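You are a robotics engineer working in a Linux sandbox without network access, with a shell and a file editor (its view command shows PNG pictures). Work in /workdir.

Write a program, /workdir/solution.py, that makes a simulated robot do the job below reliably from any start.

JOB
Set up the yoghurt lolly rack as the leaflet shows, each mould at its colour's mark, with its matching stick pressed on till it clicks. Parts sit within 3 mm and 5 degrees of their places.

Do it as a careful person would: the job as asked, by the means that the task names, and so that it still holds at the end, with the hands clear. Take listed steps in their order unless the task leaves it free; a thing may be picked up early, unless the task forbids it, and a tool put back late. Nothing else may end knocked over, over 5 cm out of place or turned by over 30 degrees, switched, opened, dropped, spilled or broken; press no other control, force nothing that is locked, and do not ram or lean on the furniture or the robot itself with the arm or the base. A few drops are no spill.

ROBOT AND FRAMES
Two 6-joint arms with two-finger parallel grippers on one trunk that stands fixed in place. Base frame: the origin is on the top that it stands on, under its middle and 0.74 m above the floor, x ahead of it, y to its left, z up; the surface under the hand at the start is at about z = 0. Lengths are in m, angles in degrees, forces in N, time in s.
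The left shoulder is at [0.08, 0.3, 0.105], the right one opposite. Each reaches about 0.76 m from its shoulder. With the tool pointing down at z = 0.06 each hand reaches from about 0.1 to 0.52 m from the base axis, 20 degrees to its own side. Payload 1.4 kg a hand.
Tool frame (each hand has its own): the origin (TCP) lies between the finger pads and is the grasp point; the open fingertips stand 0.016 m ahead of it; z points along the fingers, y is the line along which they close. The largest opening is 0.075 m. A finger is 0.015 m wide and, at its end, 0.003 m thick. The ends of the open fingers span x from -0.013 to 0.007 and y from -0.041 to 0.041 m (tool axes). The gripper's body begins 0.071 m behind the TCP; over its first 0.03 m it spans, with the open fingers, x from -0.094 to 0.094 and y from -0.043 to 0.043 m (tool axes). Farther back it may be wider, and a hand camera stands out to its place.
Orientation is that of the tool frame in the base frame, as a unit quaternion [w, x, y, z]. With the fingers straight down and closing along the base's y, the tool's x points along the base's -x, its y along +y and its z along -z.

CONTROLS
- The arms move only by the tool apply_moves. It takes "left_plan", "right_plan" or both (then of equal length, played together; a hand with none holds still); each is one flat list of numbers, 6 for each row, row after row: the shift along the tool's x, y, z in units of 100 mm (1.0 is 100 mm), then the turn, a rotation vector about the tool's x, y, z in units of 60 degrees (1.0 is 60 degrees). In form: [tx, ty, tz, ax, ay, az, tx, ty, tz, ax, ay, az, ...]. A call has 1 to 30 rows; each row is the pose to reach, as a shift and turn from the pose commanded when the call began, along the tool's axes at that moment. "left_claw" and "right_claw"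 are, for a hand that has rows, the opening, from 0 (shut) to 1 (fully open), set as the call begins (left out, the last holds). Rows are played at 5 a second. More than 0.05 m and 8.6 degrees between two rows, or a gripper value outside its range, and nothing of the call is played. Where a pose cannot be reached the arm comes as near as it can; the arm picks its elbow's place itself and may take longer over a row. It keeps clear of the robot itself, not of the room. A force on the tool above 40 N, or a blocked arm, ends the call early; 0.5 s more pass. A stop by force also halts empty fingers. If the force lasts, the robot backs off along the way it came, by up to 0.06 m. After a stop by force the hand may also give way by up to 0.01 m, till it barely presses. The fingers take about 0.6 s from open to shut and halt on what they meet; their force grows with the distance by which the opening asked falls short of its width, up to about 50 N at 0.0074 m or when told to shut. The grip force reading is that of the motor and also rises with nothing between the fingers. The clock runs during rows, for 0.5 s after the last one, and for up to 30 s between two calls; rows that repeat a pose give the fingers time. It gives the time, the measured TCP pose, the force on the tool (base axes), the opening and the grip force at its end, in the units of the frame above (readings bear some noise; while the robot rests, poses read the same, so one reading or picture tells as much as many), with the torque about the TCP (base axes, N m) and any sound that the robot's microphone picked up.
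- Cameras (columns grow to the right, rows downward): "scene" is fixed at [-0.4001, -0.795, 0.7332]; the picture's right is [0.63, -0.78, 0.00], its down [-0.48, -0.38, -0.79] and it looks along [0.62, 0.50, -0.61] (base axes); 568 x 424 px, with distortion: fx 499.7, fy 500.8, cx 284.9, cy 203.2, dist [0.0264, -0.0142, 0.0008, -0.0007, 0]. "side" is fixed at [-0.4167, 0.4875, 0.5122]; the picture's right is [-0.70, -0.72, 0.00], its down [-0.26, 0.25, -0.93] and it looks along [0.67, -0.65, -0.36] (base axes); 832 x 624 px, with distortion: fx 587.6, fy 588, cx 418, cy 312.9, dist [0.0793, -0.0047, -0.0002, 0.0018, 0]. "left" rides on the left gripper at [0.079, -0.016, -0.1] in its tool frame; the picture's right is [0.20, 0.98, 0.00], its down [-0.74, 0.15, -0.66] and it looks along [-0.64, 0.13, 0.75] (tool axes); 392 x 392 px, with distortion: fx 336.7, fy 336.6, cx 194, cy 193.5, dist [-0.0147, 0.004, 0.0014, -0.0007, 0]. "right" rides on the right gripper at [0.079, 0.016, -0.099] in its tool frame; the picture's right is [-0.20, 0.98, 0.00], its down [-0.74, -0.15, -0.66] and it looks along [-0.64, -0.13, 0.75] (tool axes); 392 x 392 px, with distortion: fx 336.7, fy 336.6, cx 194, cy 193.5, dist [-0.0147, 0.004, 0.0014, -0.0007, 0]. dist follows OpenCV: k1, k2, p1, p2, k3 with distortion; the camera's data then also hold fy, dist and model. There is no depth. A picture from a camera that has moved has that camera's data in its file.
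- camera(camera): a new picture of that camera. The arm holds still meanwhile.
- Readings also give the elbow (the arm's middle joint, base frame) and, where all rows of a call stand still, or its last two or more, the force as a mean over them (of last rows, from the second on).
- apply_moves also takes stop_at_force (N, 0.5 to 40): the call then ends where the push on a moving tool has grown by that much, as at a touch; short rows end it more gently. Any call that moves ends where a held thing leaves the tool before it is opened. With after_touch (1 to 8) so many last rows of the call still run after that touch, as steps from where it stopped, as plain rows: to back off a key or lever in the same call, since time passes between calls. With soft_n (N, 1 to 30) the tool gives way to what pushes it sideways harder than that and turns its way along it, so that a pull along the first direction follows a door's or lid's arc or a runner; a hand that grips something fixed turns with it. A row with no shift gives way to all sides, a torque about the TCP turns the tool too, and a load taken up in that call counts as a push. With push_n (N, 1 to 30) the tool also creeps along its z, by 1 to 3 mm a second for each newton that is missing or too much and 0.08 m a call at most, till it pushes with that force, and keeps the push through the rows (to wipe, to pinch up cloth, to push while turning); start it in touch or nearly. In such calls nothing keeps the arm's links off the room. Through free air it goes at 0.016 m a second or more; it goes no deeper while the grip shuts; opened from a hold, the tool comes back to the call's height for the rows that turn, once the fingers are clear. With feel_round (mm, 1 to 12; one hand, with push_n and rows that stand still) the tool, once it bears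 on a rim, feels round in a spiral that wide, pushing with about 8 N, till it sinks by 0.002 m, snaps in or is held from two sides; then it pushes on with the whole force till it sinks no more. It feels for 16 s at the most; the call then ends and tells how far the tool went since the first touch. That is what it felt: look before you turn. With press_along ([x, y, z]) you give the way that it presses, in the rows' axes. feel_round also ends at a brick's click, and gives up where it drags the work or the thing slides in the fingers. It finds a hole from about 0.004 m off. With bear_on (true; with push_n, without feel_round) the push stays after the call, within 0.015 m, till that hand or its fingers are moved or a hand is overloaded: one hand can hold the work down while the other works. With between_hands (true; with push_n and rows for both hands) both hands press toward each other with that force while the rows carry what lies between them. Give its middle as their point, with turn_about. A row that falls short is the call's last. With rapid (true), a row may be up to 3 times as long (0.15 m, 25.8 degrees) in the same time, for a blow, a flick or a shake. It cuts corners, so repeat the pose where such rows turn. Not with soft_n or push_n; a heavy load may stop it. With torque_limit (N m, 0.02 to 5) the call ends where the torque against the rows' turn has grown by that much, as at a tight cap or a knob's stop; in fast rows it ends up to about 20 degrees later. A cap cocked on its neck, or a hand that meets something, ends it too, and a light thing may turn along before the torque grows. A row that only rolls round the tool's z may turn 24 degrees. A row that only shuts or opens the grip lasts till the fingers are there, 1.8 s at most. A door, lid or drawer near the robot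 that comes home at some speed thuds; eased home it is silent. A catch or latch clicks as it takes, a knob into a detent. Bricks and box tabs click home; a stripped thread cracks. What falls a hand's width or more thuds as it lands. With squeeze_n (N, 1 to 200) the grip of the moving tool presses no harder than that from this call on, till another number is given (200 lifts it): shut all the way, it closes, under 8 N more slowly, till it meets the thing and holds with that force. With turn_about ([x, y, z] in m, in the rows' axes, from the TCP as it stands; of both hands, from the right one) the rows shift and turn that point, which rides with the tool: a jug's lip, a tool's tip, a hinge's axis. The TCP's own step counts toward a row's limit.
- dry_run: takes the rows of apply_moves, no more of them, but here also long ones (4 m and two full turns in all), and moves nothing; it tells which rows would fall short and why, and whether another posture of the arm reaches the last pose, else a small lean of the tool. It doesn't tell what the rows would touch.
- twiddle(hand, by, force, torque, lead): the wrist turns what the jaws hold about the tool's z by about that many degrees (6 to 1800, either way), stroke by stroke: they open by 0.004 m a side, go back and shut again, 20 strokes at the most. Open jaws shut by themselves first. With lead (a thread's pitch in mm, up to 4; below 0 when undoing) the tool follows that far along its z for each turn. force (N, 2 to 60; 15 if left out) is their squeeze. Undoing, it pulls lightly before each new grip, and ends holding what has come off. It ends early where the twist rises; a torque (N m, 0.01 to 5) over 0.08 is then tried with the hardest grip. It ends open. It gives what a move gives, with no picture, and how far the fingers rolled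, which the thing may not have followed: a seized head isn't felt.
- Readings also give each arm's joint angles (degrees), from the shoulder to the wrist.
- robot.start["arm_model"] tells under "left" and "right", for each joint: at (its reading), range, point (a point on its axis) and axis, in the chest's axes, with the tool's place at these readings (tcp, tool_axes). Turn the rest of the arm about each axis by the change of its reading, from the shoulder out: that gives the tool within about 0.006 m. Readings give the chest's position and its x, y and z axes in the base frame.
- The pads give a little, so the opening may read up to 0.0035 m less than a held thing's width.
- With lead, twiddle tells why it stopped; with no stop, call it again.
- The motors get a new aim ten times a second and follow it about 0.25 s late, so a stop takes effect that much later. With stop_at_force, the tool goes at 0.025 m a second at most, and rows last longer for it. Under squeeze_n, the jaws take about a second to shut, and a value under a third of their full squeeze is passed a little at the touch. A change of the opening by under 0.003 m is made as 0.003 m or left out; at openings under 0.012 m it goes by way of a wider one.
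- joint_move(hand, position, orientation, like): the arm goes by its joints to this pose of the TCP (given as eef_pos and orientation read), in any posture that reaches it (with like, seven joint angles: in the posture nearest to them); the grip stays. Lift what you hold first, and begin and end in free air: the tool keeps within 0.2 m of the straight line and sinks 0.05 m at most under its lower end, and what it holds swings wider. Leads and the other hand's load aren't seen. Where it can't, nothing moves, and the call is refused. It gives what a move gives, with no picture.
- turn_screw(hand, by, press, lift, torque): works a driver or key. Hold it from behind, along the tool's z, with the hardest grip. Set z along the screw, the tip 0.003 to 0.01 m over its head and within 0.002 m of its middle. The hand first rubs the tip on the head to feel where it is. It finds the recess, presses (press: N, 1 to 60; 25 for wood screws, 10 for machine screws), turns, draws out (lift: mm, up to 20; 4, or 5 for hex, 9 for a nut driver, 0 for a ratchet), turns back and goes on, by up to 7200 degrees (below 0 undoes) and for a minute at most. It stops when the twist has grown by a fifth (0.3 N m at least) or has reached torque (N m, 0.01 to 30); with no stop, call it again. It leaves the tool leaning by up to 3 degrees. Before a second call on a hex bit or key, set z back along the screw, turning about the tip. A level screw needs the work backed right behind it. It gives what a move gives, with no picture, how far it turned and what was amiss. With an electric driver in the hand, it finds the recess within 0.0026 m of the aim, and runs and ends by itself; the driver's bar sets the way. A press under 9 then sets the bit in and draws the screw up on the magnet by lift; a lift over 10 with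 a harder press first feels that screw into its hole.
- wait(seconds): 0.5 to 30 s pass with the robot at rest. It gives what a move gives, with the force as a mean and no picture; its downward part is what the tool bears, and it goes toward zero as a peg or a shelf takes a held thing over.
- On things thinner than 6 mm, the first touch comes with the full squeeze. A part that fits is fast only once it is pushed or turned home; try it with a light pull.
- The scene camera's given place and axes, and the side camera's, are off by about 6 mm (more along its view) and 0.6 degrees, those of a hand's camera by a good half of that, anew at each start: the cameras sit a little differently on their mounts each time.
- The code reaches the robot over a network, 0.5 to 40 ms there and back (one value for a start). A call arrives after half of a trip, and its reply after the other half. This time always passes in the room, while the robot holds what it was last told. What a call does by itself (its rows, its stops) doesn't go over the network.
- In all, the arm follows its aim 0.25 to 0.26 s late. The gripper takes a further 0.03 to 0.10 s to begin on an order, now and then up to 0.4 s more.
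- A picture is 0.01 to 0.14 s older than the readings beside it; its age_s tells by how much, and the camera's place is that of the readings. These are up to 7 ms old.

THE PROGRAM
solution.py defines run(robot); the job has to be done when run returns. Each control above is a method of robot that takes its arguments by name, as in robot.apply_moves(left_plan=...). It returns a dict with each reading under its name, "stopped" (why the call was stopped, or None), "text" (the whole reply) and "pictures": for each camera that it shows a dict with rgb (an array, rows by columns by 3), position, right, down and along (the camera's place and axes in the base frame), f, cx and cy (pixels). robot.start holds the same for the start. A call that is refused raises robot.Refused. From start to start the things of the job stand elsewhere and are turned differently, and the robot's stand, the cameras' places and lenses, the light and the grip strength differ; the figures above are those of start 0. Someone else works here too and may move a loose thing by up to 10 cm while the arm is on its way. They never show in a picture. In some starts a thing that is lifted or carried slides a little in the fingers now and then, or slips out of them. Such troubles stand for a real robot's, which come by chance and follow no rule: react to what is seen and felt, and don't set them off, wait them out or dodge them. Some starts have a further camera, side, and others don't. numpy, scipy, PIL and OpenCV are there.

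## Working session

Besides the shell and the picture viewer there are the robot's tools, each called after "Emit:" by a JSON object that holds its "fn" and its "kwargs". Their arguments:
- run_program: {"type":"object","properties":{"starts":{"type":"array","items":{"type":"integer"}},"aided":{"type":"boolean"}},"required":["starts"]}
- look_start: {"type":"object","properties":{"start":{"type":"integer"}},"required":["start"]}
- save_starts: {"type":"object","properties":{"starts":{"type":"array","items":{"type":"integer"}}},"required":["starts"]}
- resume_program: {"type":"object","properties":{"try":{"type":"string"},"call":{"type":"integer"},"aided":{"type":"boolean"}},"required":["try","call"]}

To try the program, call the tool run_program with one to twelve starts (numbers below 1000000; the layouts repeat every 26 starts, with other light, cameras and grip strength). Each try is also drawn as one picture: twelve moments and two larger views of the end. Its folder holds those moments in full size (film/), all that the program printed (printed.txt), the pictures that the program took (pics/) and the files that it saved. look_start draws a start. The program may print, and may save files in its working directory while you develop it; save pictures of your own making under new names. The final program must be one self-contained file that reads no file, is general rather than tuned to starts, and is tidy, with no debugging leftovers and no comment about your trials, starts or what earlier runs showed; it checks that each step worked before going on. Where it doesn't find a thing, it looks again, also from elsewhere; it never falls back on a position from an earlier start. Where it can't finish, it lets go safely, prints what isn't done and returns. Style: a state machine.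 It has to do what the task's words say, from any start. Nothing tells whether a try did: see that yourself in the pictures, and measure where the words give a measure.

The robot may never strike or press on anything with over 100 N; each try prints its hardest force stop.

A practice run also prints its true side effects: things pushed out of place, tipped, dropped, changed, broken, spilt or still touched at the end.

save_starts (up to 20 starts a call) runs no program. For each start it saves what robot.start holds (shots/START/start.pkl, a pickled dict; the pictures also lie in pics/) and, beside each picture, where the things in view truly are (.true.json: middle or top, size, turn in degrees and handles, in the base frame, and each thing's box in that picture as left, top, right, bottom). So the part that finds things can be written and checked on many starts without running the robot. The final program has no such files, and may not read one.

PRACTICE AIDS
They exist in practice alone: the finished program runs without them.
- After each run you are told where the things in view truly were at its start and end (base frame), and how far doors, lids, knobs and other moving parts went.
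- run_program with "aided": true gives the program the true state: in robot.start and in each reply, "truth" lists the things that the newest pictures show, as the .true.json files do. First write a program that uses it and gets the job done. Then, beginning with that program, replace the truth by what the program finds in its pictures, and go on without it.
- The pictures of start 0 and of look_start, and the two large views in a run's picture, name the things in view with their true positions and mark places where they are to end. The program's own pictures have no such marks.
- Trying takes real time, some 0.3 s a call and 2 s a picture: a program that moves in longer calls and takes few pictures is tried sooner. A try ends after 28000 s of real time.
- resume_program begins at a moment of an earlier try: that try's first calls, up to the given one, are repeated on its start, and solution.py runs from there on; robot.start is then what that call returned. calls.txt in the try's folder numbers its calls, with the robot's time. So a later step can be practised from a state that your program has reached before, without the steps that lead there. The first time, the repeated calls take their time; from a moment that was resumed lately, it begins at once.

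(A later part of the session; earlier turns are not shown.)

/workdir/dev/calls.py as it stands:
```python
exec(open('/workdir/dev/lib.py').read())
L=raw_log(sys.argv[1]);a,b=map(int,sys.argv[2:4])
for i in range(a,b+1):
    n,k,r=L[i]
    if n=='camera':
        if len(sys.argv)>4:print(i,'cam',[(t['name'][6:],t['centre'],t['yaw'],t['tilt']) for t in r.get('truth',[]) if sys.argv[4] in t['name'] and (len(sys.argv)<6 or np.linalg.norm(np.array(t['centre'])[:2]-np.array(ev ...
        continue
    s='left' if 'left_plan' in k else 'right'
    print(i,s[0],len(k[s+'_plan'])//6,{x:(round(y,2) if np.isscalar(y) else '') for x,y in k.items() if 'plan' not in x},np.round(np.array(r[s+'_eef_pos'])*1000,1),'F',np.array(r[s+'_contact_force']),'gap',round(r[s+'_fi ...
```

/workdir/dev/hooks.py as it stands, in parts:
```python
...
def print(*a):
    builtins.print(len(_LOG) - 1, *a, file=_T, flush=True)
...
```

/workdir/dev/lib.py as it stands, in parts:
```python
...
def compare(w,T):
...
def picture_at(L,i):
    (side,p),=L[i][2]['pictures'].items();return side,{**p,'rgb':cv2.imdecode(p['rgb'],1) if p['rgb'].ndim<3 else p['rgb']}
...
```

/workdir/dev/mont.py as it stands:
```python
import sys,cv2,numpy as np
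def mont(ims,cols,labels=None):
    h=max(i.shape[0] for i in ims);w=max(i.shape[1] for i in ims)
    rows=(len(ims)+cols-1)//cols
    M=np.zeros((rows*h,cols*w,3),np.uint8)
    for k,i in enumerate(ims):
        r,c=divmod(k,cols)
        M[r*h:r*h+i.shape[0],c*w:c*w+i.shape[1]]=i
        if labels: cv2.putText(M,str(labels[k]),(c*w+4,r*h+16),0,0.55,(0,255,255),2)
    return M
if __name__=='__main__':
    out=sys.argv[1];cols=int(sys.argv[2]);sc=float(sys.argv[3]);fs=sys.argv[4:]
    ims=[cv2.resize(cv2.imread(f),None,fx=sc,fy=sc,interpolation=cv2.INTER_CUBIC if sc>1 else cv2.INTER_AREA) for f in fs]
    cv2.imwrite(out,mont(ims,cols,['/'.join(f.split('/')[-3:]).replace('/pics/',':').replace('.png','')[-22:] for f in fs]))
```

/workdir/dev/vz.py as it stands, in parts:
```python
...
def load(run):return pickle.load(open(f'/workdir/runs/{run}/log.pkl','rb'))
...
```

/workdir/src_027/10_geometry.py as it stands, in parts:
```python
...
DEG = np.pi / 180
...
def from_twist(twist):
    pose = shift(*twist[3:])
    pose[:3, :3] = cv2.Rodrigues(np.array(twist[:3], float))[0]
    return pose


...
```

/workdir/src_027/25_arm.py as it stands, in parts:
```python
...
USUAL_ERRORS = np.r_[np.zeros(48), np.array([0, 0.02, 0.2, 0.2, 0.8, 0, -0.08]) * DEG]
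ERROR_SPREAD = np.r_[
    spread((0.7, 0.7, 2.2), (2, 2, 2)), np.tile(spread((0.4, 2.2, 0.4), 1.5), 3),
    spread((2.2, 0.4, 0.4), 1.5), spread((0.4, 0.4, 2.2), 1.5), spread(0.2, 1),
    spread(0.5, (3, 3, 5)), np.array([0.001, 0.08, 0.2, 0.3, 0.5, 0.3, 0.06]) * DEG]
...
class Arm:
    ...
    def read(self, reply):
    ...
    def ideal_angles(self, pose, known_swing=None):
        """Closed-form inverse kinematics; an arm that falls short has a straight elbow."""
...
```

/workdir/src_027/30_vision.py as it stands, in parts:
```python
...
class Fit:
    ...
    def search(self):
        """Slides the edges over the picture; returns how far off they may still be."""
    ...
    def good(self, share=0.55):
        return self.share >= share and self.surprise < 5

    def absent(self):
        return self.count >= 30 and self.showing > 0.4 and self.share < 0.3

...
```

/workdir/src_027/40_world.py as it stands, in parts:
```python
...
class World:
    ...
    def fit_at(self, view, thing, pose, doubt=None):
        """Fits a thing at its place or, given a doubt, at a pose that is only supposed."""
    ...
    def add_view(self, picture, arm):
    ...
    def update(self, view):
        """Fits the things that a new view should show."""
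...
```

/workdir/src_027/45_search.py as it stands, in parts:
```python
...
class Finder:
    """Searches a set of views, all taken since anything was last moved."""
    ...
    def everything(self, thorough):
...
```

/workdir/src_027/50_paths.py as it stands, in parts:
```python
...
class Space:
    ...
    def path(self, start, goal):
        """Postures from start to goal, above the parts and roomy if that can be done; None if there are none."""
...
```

View /workdir/tmp/a.png

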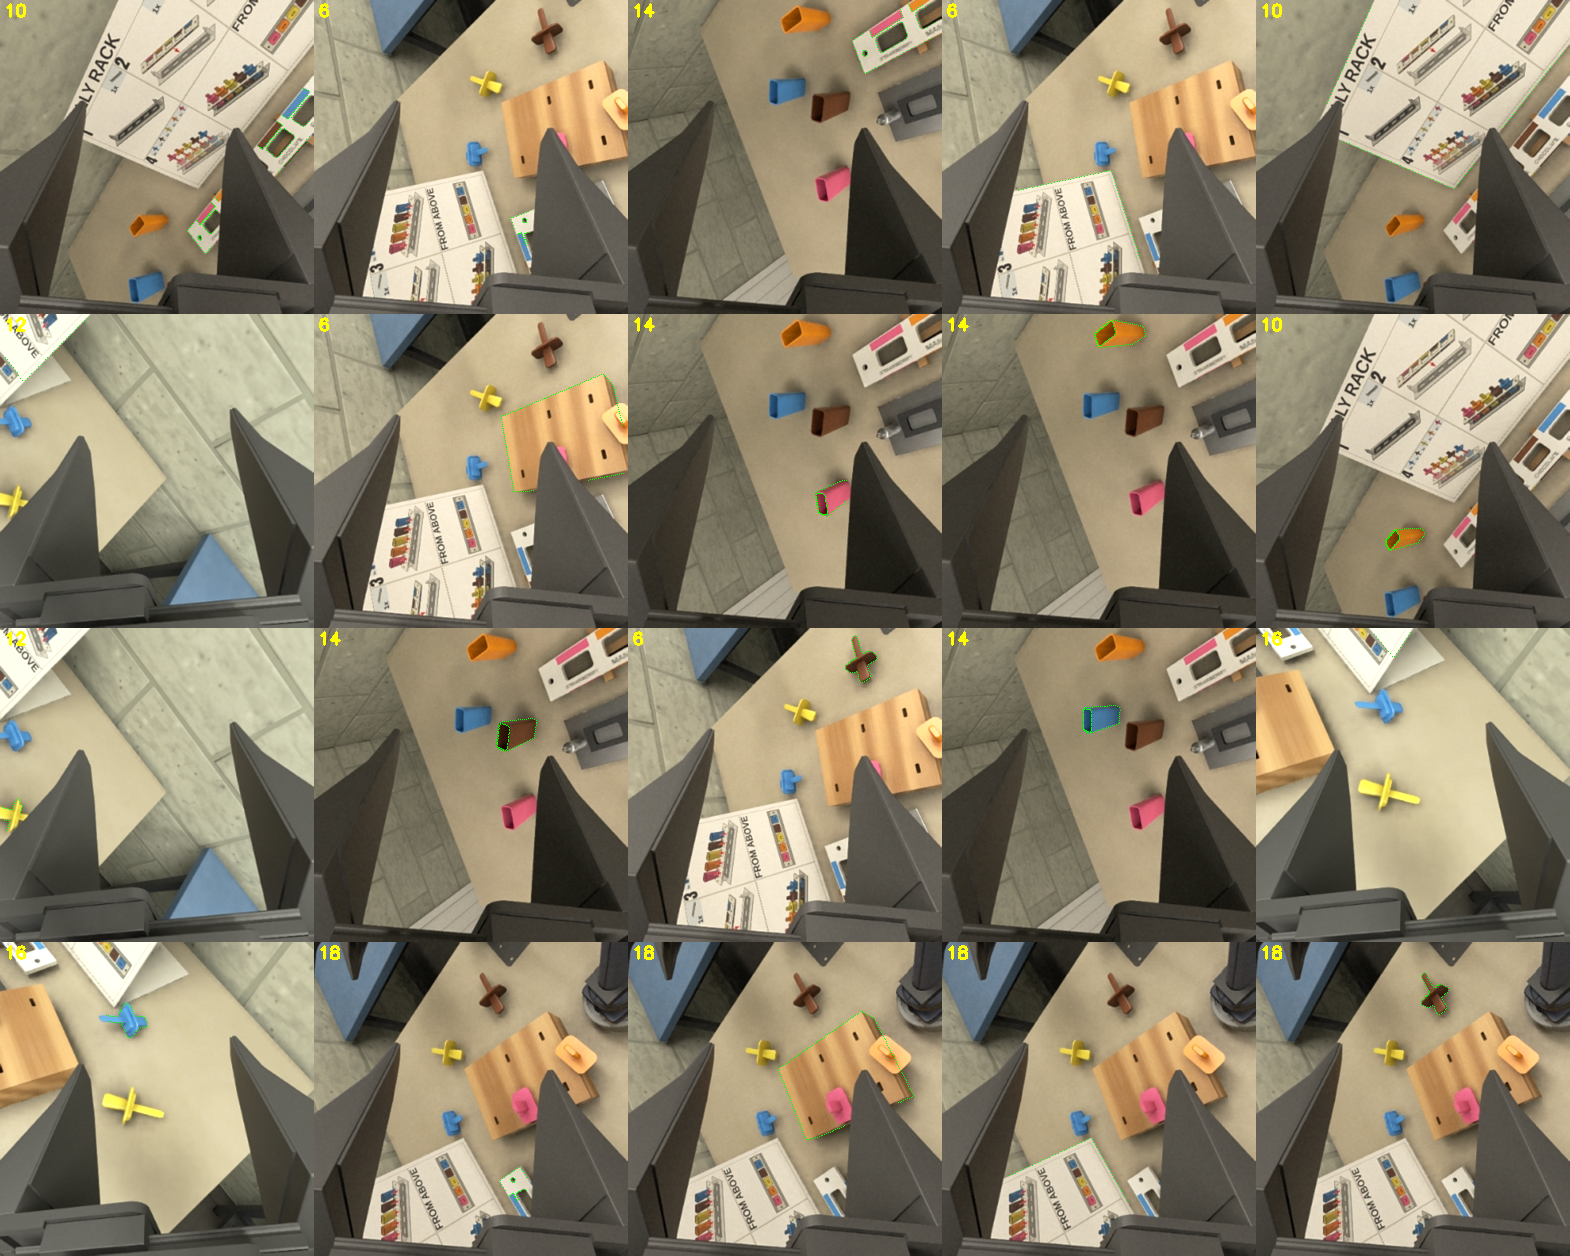

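```bash
cd /workdir && ls -la runs/*/log.pkl | awk '{print $9, int($5/1e6)}' | tr '\n' ' '; ls shots | tr '\n' ' '; cat dev/truth.py; mkdir -p tmp/surveys; cat > dev/savesurv.py <<'EOF'
import pickle,glob,os,re
for f in sorted(glob.glob('/workdir/runs/*/log.pkl')):
    run=f.split('/')[-2];out=f'/workdir/tmp/surveys/{run}.pkl'
    tr=f.replace('log.pkl','trace.txt')
    if os.path.exists(out) or not os.path.exists(tr) or run[:3] in('024','025','026'):continue
    m=re.search(r'^(\d+) > reach',open(tr).read(),re.M)
    if not m:continue
    L=pickle.load(open(f,'rb'))[:int(m.group(1))+1]
    pickle.dump(L,open(out,'wb'));print(run,len(L),sum(n=='camera' for n,_,_ in L))
EOF
python dev/savesurv.py
```

```text
runs/005_start0/log.pkl 5 runs/007_start21/log.pkl 14 runs/007_start4/log.pkl 21 runs/008_start0/log.pkl 7 runs/008_start10/log.pkl 6 runs/008_start11/log.pkl 7 runs/008_start3/log.pkl 6 runs/010_start4/log.pkl 26 runs/016_start2/log.pkl 38 runs/016_start4/log.pkl 34 runs/016_start6/log.pkl 33 runs/016_start9/log.pkl 37 runs/018_start0/log.pkl 37 runs/018_start12/log.pkl 39 runs/018_start13/log.pkl 40 runs/018_start14/log.pkl 27 runs/018_start16/log.pkl 35 runs/018_start18/log.pkl 29 runs/018_start21/log.pkl 15 runs/018_start25/log.pkl 37 runs/018_start5/log.pkl 32 runs/020_start11/log.pkl 36 runs/020_start14/log.pkl 31 runs/020_start17/log.pkl 37 runs/020_start19/log.pkl 40 runs/020_start20/log.pkl 33 runs/020_start21/log.pkl 37 runs/020_start22/log.pkl 33 runs/020_start23/log.pkl 28 runs/020_start24/log.pkl 36 runs/021_start11/log.pkl 12 runs/021_start13/log.pkl 9 runs/021_start37/log.pkl 12 runs/021_start63/log.pkl 7 runs/022_start32/log.pkl 33 runs/022_start33/log.pkl 9 runs/022_start35/log.pkl 39 runs/022_start36/log.pkl 37 runs/022_start37/log.pkl 30 runs/022_start38/log.pkl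 33 runs/022_start39/log.pkl 40 runs/022_start41/log.pkl 29 runs/022_start42/log.pkl 35 runs/022_start44/log.pkl 28 runs/023_start40/log.pkl 32 runs/023_start43/log.pkl 33 runs/023_start45/log.pkl 40 runs/023_start52/log.pkl 33 runs/023_start53/log.pkl 10 runs/023_start54/log.pkl 32 runs/023_start55/log.pkl 31 runs/023_start57/log.pkl 28 runs/023_start59/log.pkl 40 runs/023_start62/log.pkl 36 runs/023_start63/log.pkl 36 runs/024_start56/log.pkl 0 runs/025_start56/log.pkl 8 runs/026_start56/log.pkl 14 runs/027_start104/log.pkl 33 runs/027_start106/log.pkl 30 runs/027_start108/log.pkl 35 runs/027_start110/log.pkl 28 runs/027_start111/log.pkl 37 runs/027_start112/log.pkl 34 runs/027_start113/log.pkl 32 runs/027_start116/log.pkl 33 runs/027_start117/log.pkl 30 runs/027_start119/log.pkl 30 runs/027_start120/log.pkl 25 runs/027_start53/log.pkl 33 0 1 10 11 12 13 14 15 16 17 18 19 2 20 21 22 23 24 25 26 27 28 29 3 30 31 4 5 6 7 8 9 import json,numpy as np
COL=['pink','orange','yellow','brown','blue']
def things(s):
    th={}
    for c in ['scene','side','left','right']:
        try:J=json.load(open(f'/workdir/shots/{s}/pics/000_{c}.true.json'))['things']
        except FileNotFoundError:continue
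        cnt={}
        for t in J:th.setdefault((t['name'],tuple(t['centre'])),t)
    return list(th.values())
010_start4 39 17
016_start2 43 20
016_start4 32 14
016_start6 30 14
016_start9 31 15
018_start0 44 21
018_start12 29 13
018_start13 41 19
018_start14 37 16
018_start16 51 24
018_start18 31 14
018_start21 63 26
018_start25 42 20
018_start5 31 13
020_start11 29 13
020_start14 37 16
020_start17 52 21
020_start19 46 21
020_start20 51 22
020_start21 36 16
020_start22 45 18
020_start23 30 14
020_start24 29 14
021_start11 27 12
021_start13 37 16
021_start37 31 14
021_start63 27 12
022_start32 34 14
022_start35 46 19
022_start36 75 30
022_start37 28 13
022_start38 30 13
022_start39 30 14
022_start41 31 14
022_start42 57 27
022_start44 31 14
023_start40 42 19
023_start43 29 14
023_start45 30 13
023_start52 33 14
023_start53 30 14
023_start54 30 14
023_start55 28 13
023_start57 59 25
023_start59 78 33
023_start62 31 15
023_start63 32 15
027_start104 48 23
027_start106 30 14
027_start108 30 13
027_start110 31 14
027_start111 73 30
027_start112 44 19
027_start113 32 13
027_start116 30 13
027_start117 30 13
027_start119 28 13
027_start120 70 34
027_start53 30 14
```

```bash
cd /workdir && cat > dev/sv.py <<'EOF'
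"replays survey pictures, in their order (seed 0) or shuffled"
exec(open('/workdir/dev/lib.py').read())
def survey_views(run):
    L=pickle.load(open(f'/workdir/tmp/surveys/{run}.pkl','rb'));last={};V=[]
    for i,(n,k,r) in enumerate(L[1:],1):
        if n=='camera':
            side,p=picture_at(L,i);V.append((i,side,p,dict(last)))
        else:
            for s in('left','right'):
                if s+'_plan' in k:last[s]=last.get(s,[])[-1:]+[r]
    return L[0][2],V
def play(run,seed=0,most=14,at=(4,5,7,9,11),hook=None):
    start,V=survey_views(run);w=World(start);rest=V[2:]
    if seed:
        rg=np.random.default_rng(seed);by={s:[v for v in rest if v[1]==s] for s in('left','right')}
        for l in by.values():rg.shuffle(l)
        rest=[v for pair in itertools.zip_longest(*by.values()) for v in pair if v]
    views=[]
    for count,(i,side,p,last) in enumerate((V[:2]+rest)[:most],-2):
        for a in w.arms:
            for r in last.get(a.side,[start]):a.read(r)
        a=w.arms[side=='right'];v=w.add_view(p,a);v.call=i;w.update(v)
        if count>=0:views.append(v)
        if count in at:Finder(w,views).everything(False)
        if hook:hook(w,v,count)
    return w,views
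def judge(run,w,views):
    T=true_things(int(run.split('start')[1])%26);bad=good=0
    for v in views:
        for th in w.things:
            if th.place and th.model:
                f=w.fit_at(v,th,th.pose);bad+=bool(f.absent());good+=bool(f.good())
    chi=[round(float(np.sum(((a.errors-USUAL_ERRORS)/ERROR_SPREAD)**2))) for a in w.arms]
    return f'good {good} absent {bad} chi {chi} '+compare(w,T)
if __name__=='__main__' and sys.argv[1]=='all':
    part,seeds=int(sys.argv[2]),map(int,sys.argv[3:])
    for seed in seeds:
        for f in sorted(glob.glob('/workdir/tmp/surveys/*.pkl'))[::-1][part::2]:
            run=f.split('/')[-1][:-4];t0=time.process_time();w,views=play(run,seed);t1=time.process_time()
            print(run,seed,'%.0fs'%(t1-t0),judge(run,w,views),flush=True)
EOF
(python dev/sv.py all 0 0 1 > tmp/sv_old0.txt 2>&1 &) ; (python dev/sv.py all 1 0 1 > tmp/sv_old1.txt 2>&1 &) ; sleep 240; cat tmp/sv_old?.txt | cut -c1-230
```

```text
027_start53 0 14s good 53 absent 0 chi [15, 10] shift [0.01  0.004] scale 0.997 
027_start119 0 11s good 58 absent 0 chi [21, 14] shift [-0.008 -0.006] scale 0.997 brown stick:MISSING base:[  1. -63.   0.] yaw0 tilt0/0
027_start116 0 13s good 49 absent 1 chi [10, 13] shift [ 0.001 -0.005] scale 0.998 
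027_start112 0 17s good 43 absent 0 chi [11, 22] shift [-0.008  0.001] scale 1.001 pink mould:MISSING
027_start110 0 12s good 58 absent 0 chi [17, 11] shift [-0.002  0.001] scale 0.998 
027_start106 0 15s good 53 absent 0 chi [7, 13] shift [0.002 0.001] scale 0.997 
023_start63 0 13s good 55 absent 0 chi [27, 18] shift [-0.002  0.004] scale 0.997 
023_start59 0 13s good 58 absent 0 chi [17, 24] shift [0.012 0.008] scale 0.998 brown stick:MISSING
023_start55 0 11s good 48 absent 0 chi [14, 15] shift [-0.002  0.005] scale 0.997 
023_start53 0 11s good 52 absent 0 chi [16, 15] shift [0.01  0.003] scale 0.996 
023_start45 0 13s good 53 absent 2 chi [14, 13] shift [0.001 0.005] scale 0.998 
023_start40 0 11s good 45 absent 0 chi [18, 8] shift [-0.008 -0.001] scale 0.999 yellow stick:MISSING
022_start42 0 18s good 42 absent 0 chi [25, 10] shift [-0.003  0.007] scale 0.997 yellow mould:MISSING orange stick:MISSING
022_start39 0 10s good 62 absent 0 chi [13, 16] shift [-0.007 -0.005] scale 0.995 blue stick:[ 3. -1. -5.] yaw0 tilt-2/90
022_start37 0 10s good 51 absent 0 chi [26, 17] shift [-0.003  0.002] scale 0.997 
022_start35 0 13s good 38 absent 0 chi [13, 6] shift [-0.008  0.004] scale 0.996 yellow mould:MISSING
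027_start120 0 53s good 30 absent 10 chi [31, 42] shift [-0.022  0.027] scale 1.000 base:MISSING yellow mould:MISSING pink stick:MISSING orange stick:MISSING plate:[-65.  10. -22.] yaw6 tilt3/0 block:[48. 37. -0.] yaw9 tilt0/0 lea
027_start117 0 14s good 53 absent 0 chi [38, 31] shift [-0.009  0.001] scale 0.995 leaflet:[42. 11.  0.] yaw6 tilt0/0
027_start113 0 20s good 59 absent 0 chi [12, 24] shift [-0.008  0.006] scale 0.997 
027_start111 0 14s good 60 absent 0 chi [12, 39] shift [0.012 0.008] scale 0.997 brown stick:MISSING
027_start108 0 18s good 51 absent 0 chi [15, 7] shift [ 0.012 -0.001] scale 0.997 
027_start104 0 10s good 55 absent 0 chi [16, 34] shift [-0.014 -0.012] scale 0.998 pink stick:MISSING orange stick:MISSING brown stick:MISSING
023_start62 0 12s good 67 absent 0 chi [12, 13] shift [-0.014 -0.009] scale 0.996 
023_start57 0 14s good 51 absent 0 chi [11, 15] shift [-0.003 -0.002] scale 0.997 orange stick:MISSING brown stick:MISSING
023_start54 0 13s good 51 absent 0 chi [11, 8] shift [0.001 0.   ] scale 0.997 
023_start52 0 13s good 56 absent 0 chi [14, 14] shift [-0.014 -0.012] scale 0.998 
023_start43 0 10s good 67 absent 0 chi [12, 10] shift [-0.002  0.003] scale 1.000 
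022_start44 0 11s good 55 absent 0 chi [10, 15] shift [-0.001  0.003] scale 0.999 
```

```bash
cd /workdir && grep -v " press " runs/027_start111/trace.txt | awk '$1<75' | cut -c1-150; python dev/calls.py 027_start111 64 70; python dev/calls.py 027_start119 19 25; python - <<'EOF'
import pickle
for run,c in (('027_start111',68),('027_start119',23)):
    L=pickle.load(open(f'/workdir/tmp/surveys/{run}.pkl','rb'));print(L[c][2]['text'][:420]); print(L[c][2]['right_joint angles'], [r['right_joint angles'] for n,k,r in L[:c] if 'right_joint angles' in r][-1])
EOF
```

```text
0 > survey None None 0.0
14 found leaflet [ 0.486 -0.221  0.   ] up 1.00 None
14 found base [ 0.238 -0.196  0.   ] up 1.00 None
14 found block [ 0.384 -0.563 -0.   ] up 1.00 None
14 found pink stick [ 0.386 -0.518  0.062] up 1.00 None
14 found orange stick [ 0.269 -0.49   0.016] up 0.02 None
14 found yellow mould [ 0.125  0.007 -0.   ] up 1.00 None
14 found yellow stick [ 0.305 -0.685  0.018] up -0.14 None
14 found brown mould [0.327 0.057 0.   ] up 1.00 None
14 found blue mould [ 0.422  0.075 -0.   ] up 1.00 None
17 found pink mould [ 0.12   0.161 -0.   ] up 1.00 None
17 found orange mould [ 0.281  0.243 -0.   ] up 1.00 None
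22 found blue stick [ 0.516 -0.542  0.017] up -0.38 None
68 survey: the right arm fell short
68 > recover None None 200.1
68 > locate plate None 200.1
72 plan 0.4 right [ 0. -0.  9.] [-0.  0. -1.] 58 skew 0 [ 0.25 -0.19  0.05]
72 > reach plate r None
64 l 16 {} [-31.4 -10.7 431.5] F [ 0.9 -0.7  0.9] gap 75.0  
66 l 12 {} [214.6  55.5 383.9] F [ 0.8 -0.2  0. ] gap 75.0  
68 r 9 {} [ 151.1 -556.7  313.8] F [1.1 0.7 1.5] gap 75.0  
69 l 13 {} [163.3  27.1 264.3] F [-0.4  0.6 -0.3] gap 75.0  
19 r 4 {} [362.6  62.1 393.1] F [0.4 1.4 0.6] gap 75.1  
21 l 11 {} [132.6 122.2 396.8] F [-0.8 -1.  -1.8] gap 75.1  
23 r 22 {} [411.6  -0.6 390.9] F [1.1 0.5 0.7] gap 75.1  
24 l 14 {} [152.9  85.7 252.4] F [ 1.4 -0.4  1.4] gap 75.1  
time_s: 200.1
left_eef_pos: [0.2146, 0.0555, 0.3839]
left_orientation: [0.029, -0.446, 0.771, -0.453]
left_contact_force: [0.3, -0.3, -0.1]
left_ft_torque: [0.02, -0.01, 0.03]
left_finger_gap: 0.075
left_grasp_force: 0.1
left_joint angles: [43.6, -26.9, 0.0, 88.3, 65.2, 79.8, 108.8]
left_elbow: [-0.0118, 0.368, 0.341]
right_eef_pos: [0.1511, -0.5567, 0.3138]
right_orientation: [-0.164, -0.459, 0.832, -0.264]
right_co
[-47.2, -19.8, 0.0, 90.5, 82.3, 115.1, -111.0] [-48.8, -10.9, 0.0, 70.6, 82.2, 109.1, -111.7]
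time_s: 55.5
left_eef_pos: [0.1326, 0.1222, 0.3967]
left_orientation: [-0.243, -0.439, 0.671, -0.547]
left_contact_force: [0.0, -0.3, -0.9]
left_ft_torque: [-0.02, -0.03, 0.04]
left_finger_gap: 0.0751
left_grasp_force: 0.2
left_joint angles: [5.3, -44.2, 0.0, 105.4, 78.7, 21.9, 99.4]
left_elbow: [-0.1031, 0.3149, 0.2939]
right_eef_pos: [0.4116, -0.0006, 0.3909]
right_orientation: [-0.332, 0.446, 0.704, 0.442]
right_c
[19.1, 33.4, 0.0, 32.3, 83.2, 27.0, 103.3] [29.3, 37.0, 0.0, 26.7, 82.6, 26.5, 103.7]
```

```bash
cd /workdir && python - <<'EOF'
exec(open('/workdir/dev/lib.py').read())
for run,c in (('027_start111',68),('027_start119',23)):
    L=pickle.load(open(f'/workdir/tmp/surveys/{run}.pkl','rb'));print(L[c][2]['text'][-420:])
    w=World(L[0][2]);a=w.arms[1]
    a.read([r for n,k,r in L[:c] if 'right_plan' in k][-1]);P=np.array(L[c][1]['right_plan']).reshape(-1,6)
    for row in P:
        T=a.reading@from_twist(np.r_[row[3:]*60*DEG,row[:3]/10]);print((a.ideal_angles(T)/DEG).round())
    a.read(L[c][2]);print('end',(a.q/DEG).round())
EOF
grep -c "fell short" runs/0[12]*/trace.txt | grep -v ":0"
```

```text
ht_joint angles: [-47.2, -19.8, 0.0, 90.5, 82.3, 115.1, -111.0]
right_elbow: [0.0129, -0.2492, 0.3531]
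right hand out of reach, approached as far as the arm can: row 3 (row 3: joint 6 at its end (1 is at the shoulder); short by 0.012 m and 2.0 degrees)
right joints allow a turn about the tool's z of: [250.0, 0.0]
chest position: [0.0002, -0.0001, 0.1049]
chest axes: [[1.0, 0.0, 0.0], [0.0, 1.0, 0.0], [0.0, 0.0, 1.0]]
[ -48.  -13.   75.   83.   20. -112.]
[ -48.  -17.   84.   83.   23. -113.]
[ -47.  -20.   92.   84.   25. -113.]
[ -46.  -24.  101.   85.   28. -114.]
[ -45.  -28.  109.   85.   30. -115.]
[ -44.  -32.  117.   86.   33. -115.]
[ -43.  -35.  126.   87.   35. -116.]
[ -43.  -37.  130.   87.   37. -116.]
[ -43.  -37.  130.   87.   37. -116.]
end [ -47.  -20.   90.   82.   25. -111.]
e: 0.0
right_joint angles: [19.1, 33.4, 0.0, 32.3, 83.2, 27.0, 103.3]
right_elbow: [0.2159, -0.2461, 0.3251]
right hand out of reach, approached as far as the arm can: row 3 (row 3: joint 4 at its end (1 is at the shoulder); short by 0.021 m and 2.0 degrees)
right joints allow a turn about the tool's z of: [10.0, 0.0]
chest position: [0.0001, 0.0, 0.105]
chest axes: [[1.0, 0.0, 0.0], [0.0, 1.0, 0.0], [0.0, 0.0, 1.0]]
[ 27.  36.  28.  83. -64. 104.]
[ 22.  34.  31.  83. -64. 104.]
[ 17.  33.  34.  83. -64. 104.]
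[ 12.  31.  37.  83. -64. 104.]
[  7.  29.  40.  83. -64. 105.]
[  2.  27.  43.  83. -64. 105.]
[ -4.  25.  46.  83. -64. 105.]
[ -9.  23.  50.  83. -64. 105.]
[-15.  21.  53.  83. -64. 106.]
[-20.  19.  56.  83. -64. 106.]
[-26.  17.  60.  83. -65. 106.]
[-32.  15.  63.  83. -65. 107.]
[-38.  12.  67.  83. -65. 107.]
[-44.  10.  71.  83. -65. 107.]
[-50.   8.  75.  83. -65. 108.]
[-57.   5.  78.  83. -65. 108.]
[-63.   3.  82.  83. -65. 108.]
[-70.   1.  86.  83. -65. 109.]
[-76.  -2.  90.  83. -66. 109.]
[-82.  -4.  94.  83. -66. 110.]
[-85.  -5.  96.  83. -66. 110.]
[-85.  -5.  96.  83. -66. 110.]
end [ 19.  34.  31.  84. -63. 103.]
runs/016_start6/trace.txt:2
runs/021_start63/trace.txt:1
runs/023_start59/trace.txt:1
runs/027_start111/trace.txt:1
runs/027_start119/trace.txt:1
```

```bash
cd /workdir && sleep 570; cat tmp/sv_old?.txt | wc -l
```

```text
96
```

```bash
cd /workdir && sleep 200; cat tmp/sv_old?.txt | wc -l; cat > dev/svs.py <<'EOF'
import sys,re,glob
L=[l for f in glob.glob(f'/workdir/tmp/sv_{sys.argv[1]}?.txt') for l in open(f)]
miss=big=0
for l in sorted(L):
    m=re.search(r'good (\d+) absent (\d+) chi \[(\d+), (\d+)\]',l)
    if not m:print(l[:200],end='');continue
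    g,a,c1,c2=map(int,m.groups());miss+=l.count('MISSING');big+=len(re.findall('(plate|base|leaflet|block):MISSING',l))
    if a>2 or re.search(r'(plate|base|leaflet|block):\[',l) or l.count(':[')>1:print(re.sub(r'\w+ (stick|mould):MISSING ?','',l.strip())[:210])
print(len(L),'runs; missing',miss,'big',big,'cpu',sum(int(re.search(r' (\d+)s ',l).group(1)) for l in L if 'good' in l),'good',sum(int(re.search(r'good (\d+)',l).group(1)) for l in L if 'good' in l))
EOF
python dev/svs.py old
```

```text
118
018_start0 1 14s good 66 absent 0 chi [13, 20] shift [-0.014 -0.012] scale 0.999 leaflet:[  -2. -144.    0.] yaw0 tilt0/0
020_start21 0 10s good 46 absent 0 chi [15, 19] shift [-0.01   0.002] scale 0.997 base:[-11. -63.   0.] yaw-0 tilt0/0
020_start21 1 14s good 51 absent 0 chi [15, 20] shift [-0.01   0.001] scale 0.997 base:[-11. -63.   0.] yaw-0 tilt0/0 yellow stick:[ 1. -2. -2.] yaw-6 tilt-4/90
022_start36 1 26s good 48 absent 0 chi [16, 12] shift [-0.017 -0.009] scale 0.997 leaflet:MISSING pink mould:[ 1. -0. -2.] yaw4 tilt7/88 yellow stick:[ 1. -2. -4.] yaw0 tilt0/112
022_start39 1 17s good 62 absent 0 chi [12, 14] shift [-0.008 -0.005] scale 0.994 yellow stick:[ 0. -1. -1.] yaw-7 tilt0/3 blue stick:[ 3. -1. -6.] yaw0 tilt-3/90
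022_start41 0 11s good 68 absent 0 chi [19, 12] shift [-0.009 -0.005] scale 0.998 base:[  1. -64.   0.] yaw0 tilt0/0
027_start104 1 15s good 57 absent 0 chi [19, 25] shift [-0.012 -0.009] scale 0.995 yellow stick:[ 1. -3. -3.] yaw1 tilt1/90 brown stick:[ 0. -3. -3.] yaw0 tilt1/90 blue stick:[ 2. -2. -3.] yaw1 tilt2/0
027_start117 0 14s good 53 absent 0 chi [38, 31] shift [-0.009  0.001] scale 0.995 leaflet:[42. 11.  0.] yaw6 tilt0/0
027_start117 1 18s good 53 absent 0 chi [38, 27] shift [-0.009  0.001] scale 0.995 leaflet:[42. 11.  0.] yaw6 tilt0/0
027_start119 0 11s good 58 absent 0 chi [21, 14] shift [-0.008 -0.006] scale 0.997 base:[  1. -63.   0.] yaw0 tilt0/0
027_start120 0 53s good 30 absent 10 chi [31, 42] shift [-0.022  0.027] scale 1.000 base:MISSING plate:[-65.  10. -22.] yaw6 tilt3/0 block:[48. 37. -0.] yaw9 tilt0/0 leaflet:[11. 83.  0.] yaw9 tilt0/0 pink moul
118 runs; missing 68 big 3 cpu 1721 good 6447
```

```bash
cd /workdir && ls && wc -l src/* && cat src/40_world.py
```

```text
b.sh
build.py
dev
feas.sh
pics
runs
shots
solution.py
src
src_010
src_014
src_016
src_018
src_020
src_022
src_023
src_027
src_pre19
src_pre20
start0
tmp
tr.sh
   147 src/10_geometry.py
   107 src/20_parts.py
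   199 src/25_arm.py
   342 src/30_vision.py
   325 src/40_world.py
   316 src/45_search.py
   175 src/50_paths.py
   261 src/55_grasps.py
   109 src/57_shoves.py
   183 src/60_motion.py
   496 src/70_job.py
  2660 total


# --------------------------------------------------------------------------
# What is known of the room. The arms' errors and the places of the things are
# adjusted together, so that they explain all pictures taken so far.
# --------------------------------------------------------------------------

LEVEL = spread((0.1, 0.1, 30), (50, 50, 0.2))  # how well a resting place is known, in room axes
ROUGHLY_LEVEL = spread((4, 4, 30), (50, 50, 2))
PICTURE_NOISE = spread(0.12, 0.4)  # of an arm's pose, beyond its modelled errors
FIT_NOISE = spread(0.12, 0.15)
NUDGE = spread(0.5, 0.8)  # what a thing may have moved by unnoticed
JUST_PUT = spread((2, 2, 3), (2, 2, 3))
PUSHED = spread((4, 4, 6), (6, 6, 4))
# How well a grip is known, in the tool's axes: once seen, just taken, and after a slip.
HOLDS = (spread(0.15, 0.15), spread((0.8, 1.5, 0.8), (0.8, 0.5, 0.8)), spread((5, 10, 5), (6, 1, 7)))
PICTURES_KEPT = 18
SURELY_GONE = 3  # misses


class Place:
    """Where a thing rests for a while. Its twists are in room axes, about its origin."""

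    def __init__(self, pose, doubt):
        self.pose, self.first_guess, self.doubt = pose, pose, doubt
        self.columns = None

    def drift(self):
        turned = to_twist(self.pose @ inverse(self.first_guess))[:3]
        return np.r_[turned, self.pose[:3, 3] - self.first_guess[:3, 3]]


class Thing:
    def __init__(self, kind, colour=None):
        self.kind, self.colour = kind, colour
        self.name = f"{colour} {kind}" if colour else kind
        self.model = model_of(kind, colour)
        self.place = None  # while it rests somewhere known
        self.holder = self.grasp = None  # while it is held: the arm, and the grasp that it took
        self.grip = None  # its pose in the tool's axes
        self.fit = None  # the latest good one
        self.misses = 0  # how many pictures in a row should have shown it, and did not
        self.fitted = False  # it sits where it belongs
        self.clicked = False  # a stick has snapped onto its mould

    @property
    def pose(self):
        return self.holder.pose() @ self.grip if self.holder else self.place.pose

    @property
    def lost(self):
        return self.misses >= (SURELY_GONE if self.fitted else 1)

    @property
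    def missing(self):
        return not self.holder and (self.lost or not self.place)

    def shown_in(self, view):
        return self.fit is not None and self.fit.view is view

    def seen_in(self, view):
        """Its pose as this view shows it, or else as all views do."""
        return self.fit.room_pose() if self.shown_in(view) else self.pose

    def boxes(self, pose=None, shapes=BOXES):
        pose = self.pose if pose is None else pose
        return [(pose @ part, half, radius) for part, half, radius in shapes[self.kind]]


class World:
    def __init__(self, start):
        self.arms = [Arm(side, start) for side in ("left", "right")]
        self.plate, self.base, self.rest, self.block, self.leaflet = (
            Thing(kind) for kind in ("plate", "base", "rest", "block", "leaflet"))
        self.moulds = [Thing("mould", colour) for colour in COLOURS]
        self.sticks = [Thing("stick", colour) for colour in COLOURS]
        self.things = [self.plate, self.base, self.rest, self.block, self.leaflet,
                       *self.moulds, *self.sticks]
        for index, arm in enumerate(self.arms):
            arm.columns = np.arange(ERROR_COUNT) + index * ERROR_COUNT
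        self.views, self.places = [], []
        self.covariance = np.diag(np.tile(ERROR_SPREAD, 2) ** 2)

    def put(self, thing, pose, doubt, fit=None):
        """Gives a thing a new place, near this pose and as the fit shows it."""
        former, thing.place, thing.fit, thing.misses = thing.place, Place(pose, doubt), None, 0
        thing.place.columns = len(self.covariance) + np.arange(6)
        self.places.append(thing.place)
        self.covariance = np.pad(self.covariance, (0, 6))
        self.covariance[-6:, -6:] = np.diag(np.minimum(doubt, spread(4, 5)) ** 2)
        if fit:
            thing.place.pose, thing.fit = fit.room_pose(), fit
            self.record(fit, thing.place)
            self.adjust(2)
        if thing is self.plate and thing.fitted:  # the rack moves as a whole
            for part in [self.base] + [part for part in self.moulds + self.sticks if part.fitted]:
                self.put(part, thing.pose @ inverse(former.pose) @ part.pose, JUST_PUT)

    def support_of(self, thing):
        if thing.kind == "stick":
            return self.moulds[COLOURS.index(thing.colour)]
        return self.plate if thing.kind == "mould" else self.base

    def goals(self, thing):
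        """The poses in which a part sits as the leaflet shows."""
        support = self.support_of(thing)
        support = self.goals(support)[0] if thing.clicked else support.pose
        if thing.kind == "plate":
            goal = support @ shift(z=PLATE_ON_POSTS)
            return [goal if goal[:3, X] @ self.leaflet.pose[:3, X] > 0 else goal @ HALF_TURN]
        goal = support @ (shift(z=MOULD_HEIGHT) if thing.kind == "stick"
                          else shift(SLOTS[thing.colour], 0, POCKET_FLOOR - PLATE_ON_POSTS))
        return [goal, goal @ HALF_TURN]

    def nearest_goal(self, thing):
        return min(self.goals(thing), key=lambda goal: difference(goal, thing.pose)[1])

    def buried(self, thing):
        """Whether a thing is mostly hidden by the part that has been put on it."""
        return any((part.fitted or part.clicked) and self.support_of(part) is thing
                   for part in (self.plate, *self.sticks))

    def other(self, arm):
        return self.arms[arm is self.arms[0]]

    def take(self, thing, arm, grasp, grip):
        arm.held, thing.holder, thing.grasp, thing.place = thing, arm, grasp, None
        thing.grip, thing.fit, thing.misses, thing.fitted, arm.offering = grip, None, 0, False, None

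    def let_go(self, thing, pose, doubt=JUST_PUT, fit=None):
        thing.holder.held, thing.holder = None, None
        self.put(thing, pose, doubt, fit)

    def hold_out(self, thing, view):
        """From now on a held part counts as resting in the air, where this view shows it."""
        thing.holder.offering = thing.grasp, thing.grip
        self.let_go(thing, thing.pose, PUSHED, thing.fit if thing.shown_in(view) else None)

    def aim_error(self, view):
        """How far off the direction of a view may be."""
        slopes, columns = view.jacobian[:3], view.arm.columns
        return np.sqrt(np.trace(slopes @ self.covariance[np.ix_(columns, columns)] @ slopes.T))

    def on_table(self, points):
        depth = apply(inverse(self.leaflet.pose), points)[..., 1] if self.leaflet.place else 0
        return (depth < 0.22) & (depth > -0.65) & self.within_reach(points[..., :2], 0.85)

    def promise(self, points):
        """How likely a thing is to lie at each of these points: most of all in the open, near the rack."""
        if not self.leaflet.place:
            return np.ones(len(points))
        furniture = [part for thing in (self.leaflet, self.block) if thing.place for part in thing.boxes()]
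        free = Boxes(furniture).distances(points).min(0) > 0
        nearness = ramp(np.linalg.norm(points - self.rest.pose[:3, 3], axis=1), 0.75, 0.5)
        return self.on_table(points) * (0.05 + 0.95 * free * nearness)

    def within_reach(self, spots, reach):
        return np.min([np.linalg.norm(spots - arm.foot[:2, 3], axis=-1) for arm in self.arms], 0) < reach

    def boxes(self, but=(), mover=None):
        """The room's furniture, the robot's stand, and all things at rest."""
        boxes = STAND + [(arm.foot @ pose, half, radius) for arm in self.arms if arm is not mover
                         for pose, half, radius in FOOT]
        return boxes + [part for thing in self.things if thing.place and thing not in but
                        for part in thing.boxes()]

    def blockers(self, view, thing):
        but = (thing, self.rest, self.base) if thing is self.plate else (thing,)
        held = view.arm.held.boxes() if view.arm.held not in (None, thing) else []
        return Boxes(self.boxes(but) + held + view.arm_boxes)

    def slopes(self, view, pose):
        """How a pose in the view changes with the camera's twist and with that of its place."""
        return -adjoint(inverse(pose) @ view.pose), adjoint(inverse(rotation_of(pose)))

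    def fit_at(self, view, thing, pose, doubt=None):
        """Fits a thing at its place or, given a doubt, at a pose that is only supposed."""
        by_camera, by_place = self.slopes(view, pose)
        slopes, columns = by_camera @ view.jacobian, view.arm.columns
        if doubt is None:
            slopes, columns, doubt = np.c_[slopes, by_place], np.r_[columns, thing.place.columns], NUDGE
        covariance = (slopes @ self.covariance[np.ix_(columns, columns)] @ slopes.T
                      + by_camera * PICTURE_NOISE ** 2 @ by_camera.T + by_place * doubt ** 2 @ by_place.T)
        return Fit(view, thing.model, inverse(view.pose) @ pose, covariance,
                   self.blockers(view, thing), self.coloured(view, thing.colour, thing))

    def coloured(self, view, colour, but=None):
        """The pixels in which the known things of a colour should show."""
        mask = np.zeros(view.size[::-1], np.uint8)
        for thing in self.things:
            if colour and thing is not but and (thing.holder or thing.place and not thing.lost):
                pieces = MARKS[colour] if thing is self.plate else PIECES[thing.kind] if thing.colour == colour else []
                mask |= shadow(view, thing.pose, pieces) if pieces else 0
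        return mask

    def fit_held(self, view, thing, grip, doubt):
        slopes = adjoint(inverse(grip))
        return Fit(view, thing.model, inverse(view.arm.mount) @ grip, slopes * doubt ** 2 @ slopes.T,
                   self.blockers(view, thing), self.coloured(view, thing.colour, thing), bool(thing.colour))

    def sight_held(self, view, thing):
        """Fits the thing in the hand that took the picture, supposing no more slip than it takes."""
        *fits, slipped = (self.fit_held(view, thing, thing.grip, doubt) for doubt in HOLDS[thing.fit is None:])
        best = max(fit.share for fit in fits)
        fit = next((fit for fit in fits if fit.good(max(best - 0.12, 0.45))), fits[-1])
        if slipped.good(max(0.7, fit.share + 0.2) if fit.good(0.45) else 0.6):
            fit = slipped
        thing.misses = int(fit.absent() and slipped.absent())
        if fit.good(0.6 if fit.lenient else 0.5):
            thing.fit, thing.grip = fit, view.arm.mount @ fit.pose
        return fit

    def add_view(self, picture, arm):
        view = View(picture, arm, self.other(arm).boxes() + arm.boxes()[:len(LINK_BALLS[0][1])])
        earlier = [other for other in self.views if other.arm is arm and abs(other.gap - view.gap) < 0.02]
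        self.views.append(view)
        for old in self.views[:-PICTURES_KEPT]:
            old.forget_picture()
        if arm.held is None and len(earlier) < 4:
            columns, slopes = arm.columns[MOUNT], adjoint(arm.mount)
            covariance = slopes @ self.covariance[np.ix_(columns, columns)] @ slopes.T
            fit = Fit(view, Outline(finger_pieces(view.gap), "dark"), inverse(arm.mount),
                      covariance + np.diag(spread(0.3, 0.5) ** 2))
            if fit.good(0.45):
                self.record(fit, None)
                self.adjust()
        view.cover_gripper()
        self.mask_wood(view)
        return view

    def mask_wood(self, view):
        for thing in (self.block, self.rest):
            if thing.place:
                view.discount_wood(shadow(view, shift(), [corners_of(part) for part in thing.boxes()]))

    def record(self, fit, place):
        """Keeps a fit of the thing at this place, or of the fingers, for the adjustment."""
        noise = FIT_NOISE * (1 if place else 3)
        blur = np.eye(6) + fit.root[:, :6] * noise ** 2 @ fit.root[:, :6].T
        root = np.linalg.solve(np.linalg.cholesky(blur), fit.root)
        fit.view.sightings.append((place, inverse(fit.pose), root))
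        fit.view.weight = None

    def sight(self, view, thing):
        """Looks for a thing at its place; returns the fit, good or not."""
        fit = self.fit_at(view, thing, thing.place.pose)
        if fit.good() and not any(place is thing.place for place, _, _ in view.sightings):
            self.record(fit, thing.place)
            thing.fit, thing.misses = fit, 0
        return fit

    def update(self, view):
        """Fits the things that a new view should show."""
        if view.arm.held:
            self.sight_held(view, view.arm.held)
        fits = {}
        for thing in self.things:
            if thing.place and thing.model and not self.buried(thing):
                fits[thing] = self.sight(view, thing)
                if fits[thing].good() and self.aim_error(view) > 0.7 * DEG:
                    self.adjust(2)
        for thing, fit in fits.items():
            if not fit.good(0.7) and not self.follow(view, thing, fit):
                thing.misses += fit.absent()
        if view.sightings:
            self.adjust()

    def follow(self, view, thing, fit):
        """Moves a thing to where a close view shows it far better than at its place."""
        awaited = view.arm.held and self.support_of(view.arm.held) is thing
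        if thing is self.leaflet or thing.colour and thing.fitted and not awaited:
            return False
        if thing is self.plate and any(part.fitted and part.shown_in(view) for part in self.moulds + self.sticks):
            return False
        if fit.count < 50 or fit.pose[2, 3] > 0.35 or self.aim_error(view) > 0.4 * DEG:
            return False
        on_the_level = thing.place.doubt is LEVEL or thing is self.plate and thing.fitted
        doubt = LEVEL if on_the_level else PUSHED
        wider = self.fit_at(view, thing, thing.pose, np.minimum(doubt, PUSHED))
        better = wider.good(max(0.75, fit.share + 0.25 if fit.surprise < 5 else 0)) and wider.count >= 50
        if better:
            view.sightings = [sighting for sighting in view.sightings if sighting[0] is not thing.place]
            self.put(thing, thing.pose, doubt, wider)
        return better

    def equations(self, view):
        """A view's whitened misfits, their slopes, and the unknowns that these belong to."""
        count = len(view.sightings)
        misfits, slopes = np.zeros(6 * count), np.zeros((6 * count, ERROR_COUNT + 6 * count))
        shared, columns = np.zeros((6 * count, 6)), [view.arm.columns]
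        for index, (place, back, root) in enumerate(view.sightings):
            rows = slice(6 * index, 6 * index + 6)
            if place:
                by_camera, by_place = self.slopes(view, place.pose)
                pose, shared[rows] = inverse(view.pose) @ place.pose, root[:, :6] @ by_camera
                slopes[rows, :ERROR_COUNT] = shared[rows] @ view.jacobian
                slopes[rows, ERROR_COUNT + rows.start:][:, :6] = root[:, :6] @ by_place
            else:
                pose = inverse(view.arm.mount)
                slopes[rows, MOUNT] = -root[:, :6] @ adjoint(view.arm.mount)
            columns.append(place.columns if place else np.full(6, -1))
            misfits[rows] = root @ np.r_[to_twist(back @ pose), 1]
        whiten = np.linalg.inv(np.linalg.cholesky(np.eye(6 * count) + shared * PICTURE_NOISE ** 2 @ shared.T))
        columns = np.concatenate(columns)
        return whiten @ misfits, whiten @ slopes[:, columns >= 0], columns[columns >= 0]

    def adjust(self, rounds=1):
        doubts = np.concatenate([ERROR_SPREAD] * 2 + [place.doubt for place in self.places])
        for _ in range(rounds):
            drifts = [arm.errors - USUAL_ERRORS for arm in self.arms] + [p.drift() for p in self.places]
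            normal, gradient = np.diag(doubts ** -2.0), np.concatenate(drifts) / doubts ** 2
            for view in self.views:
                if view.sightings:
                    misfits, slopes, columns = self.equations(view)
                    view.weight = 1 / (1 + np.mean(misfits ** 2) / 4) if view.weight else 1.0
                    normal[np.ix_(columns, columns)] += view.weight * slopes.T @ slopes
                    gradient[columns] += view.weight * slopes.T @ misfits
            self.covariance = np.linalg.inv(normal)
            step = -self.covariance @ gradient
            for arm in self.arms:
                arm.set_errors(arm.errors + step[arm.columns])
            for place in self.places:
                place.pose = shift(*place.pose[:3, 3]) @ from_twist(step[place.columns]) @ rotation_of(place.pose)
            for view in self.views:
                view.refresh()
```

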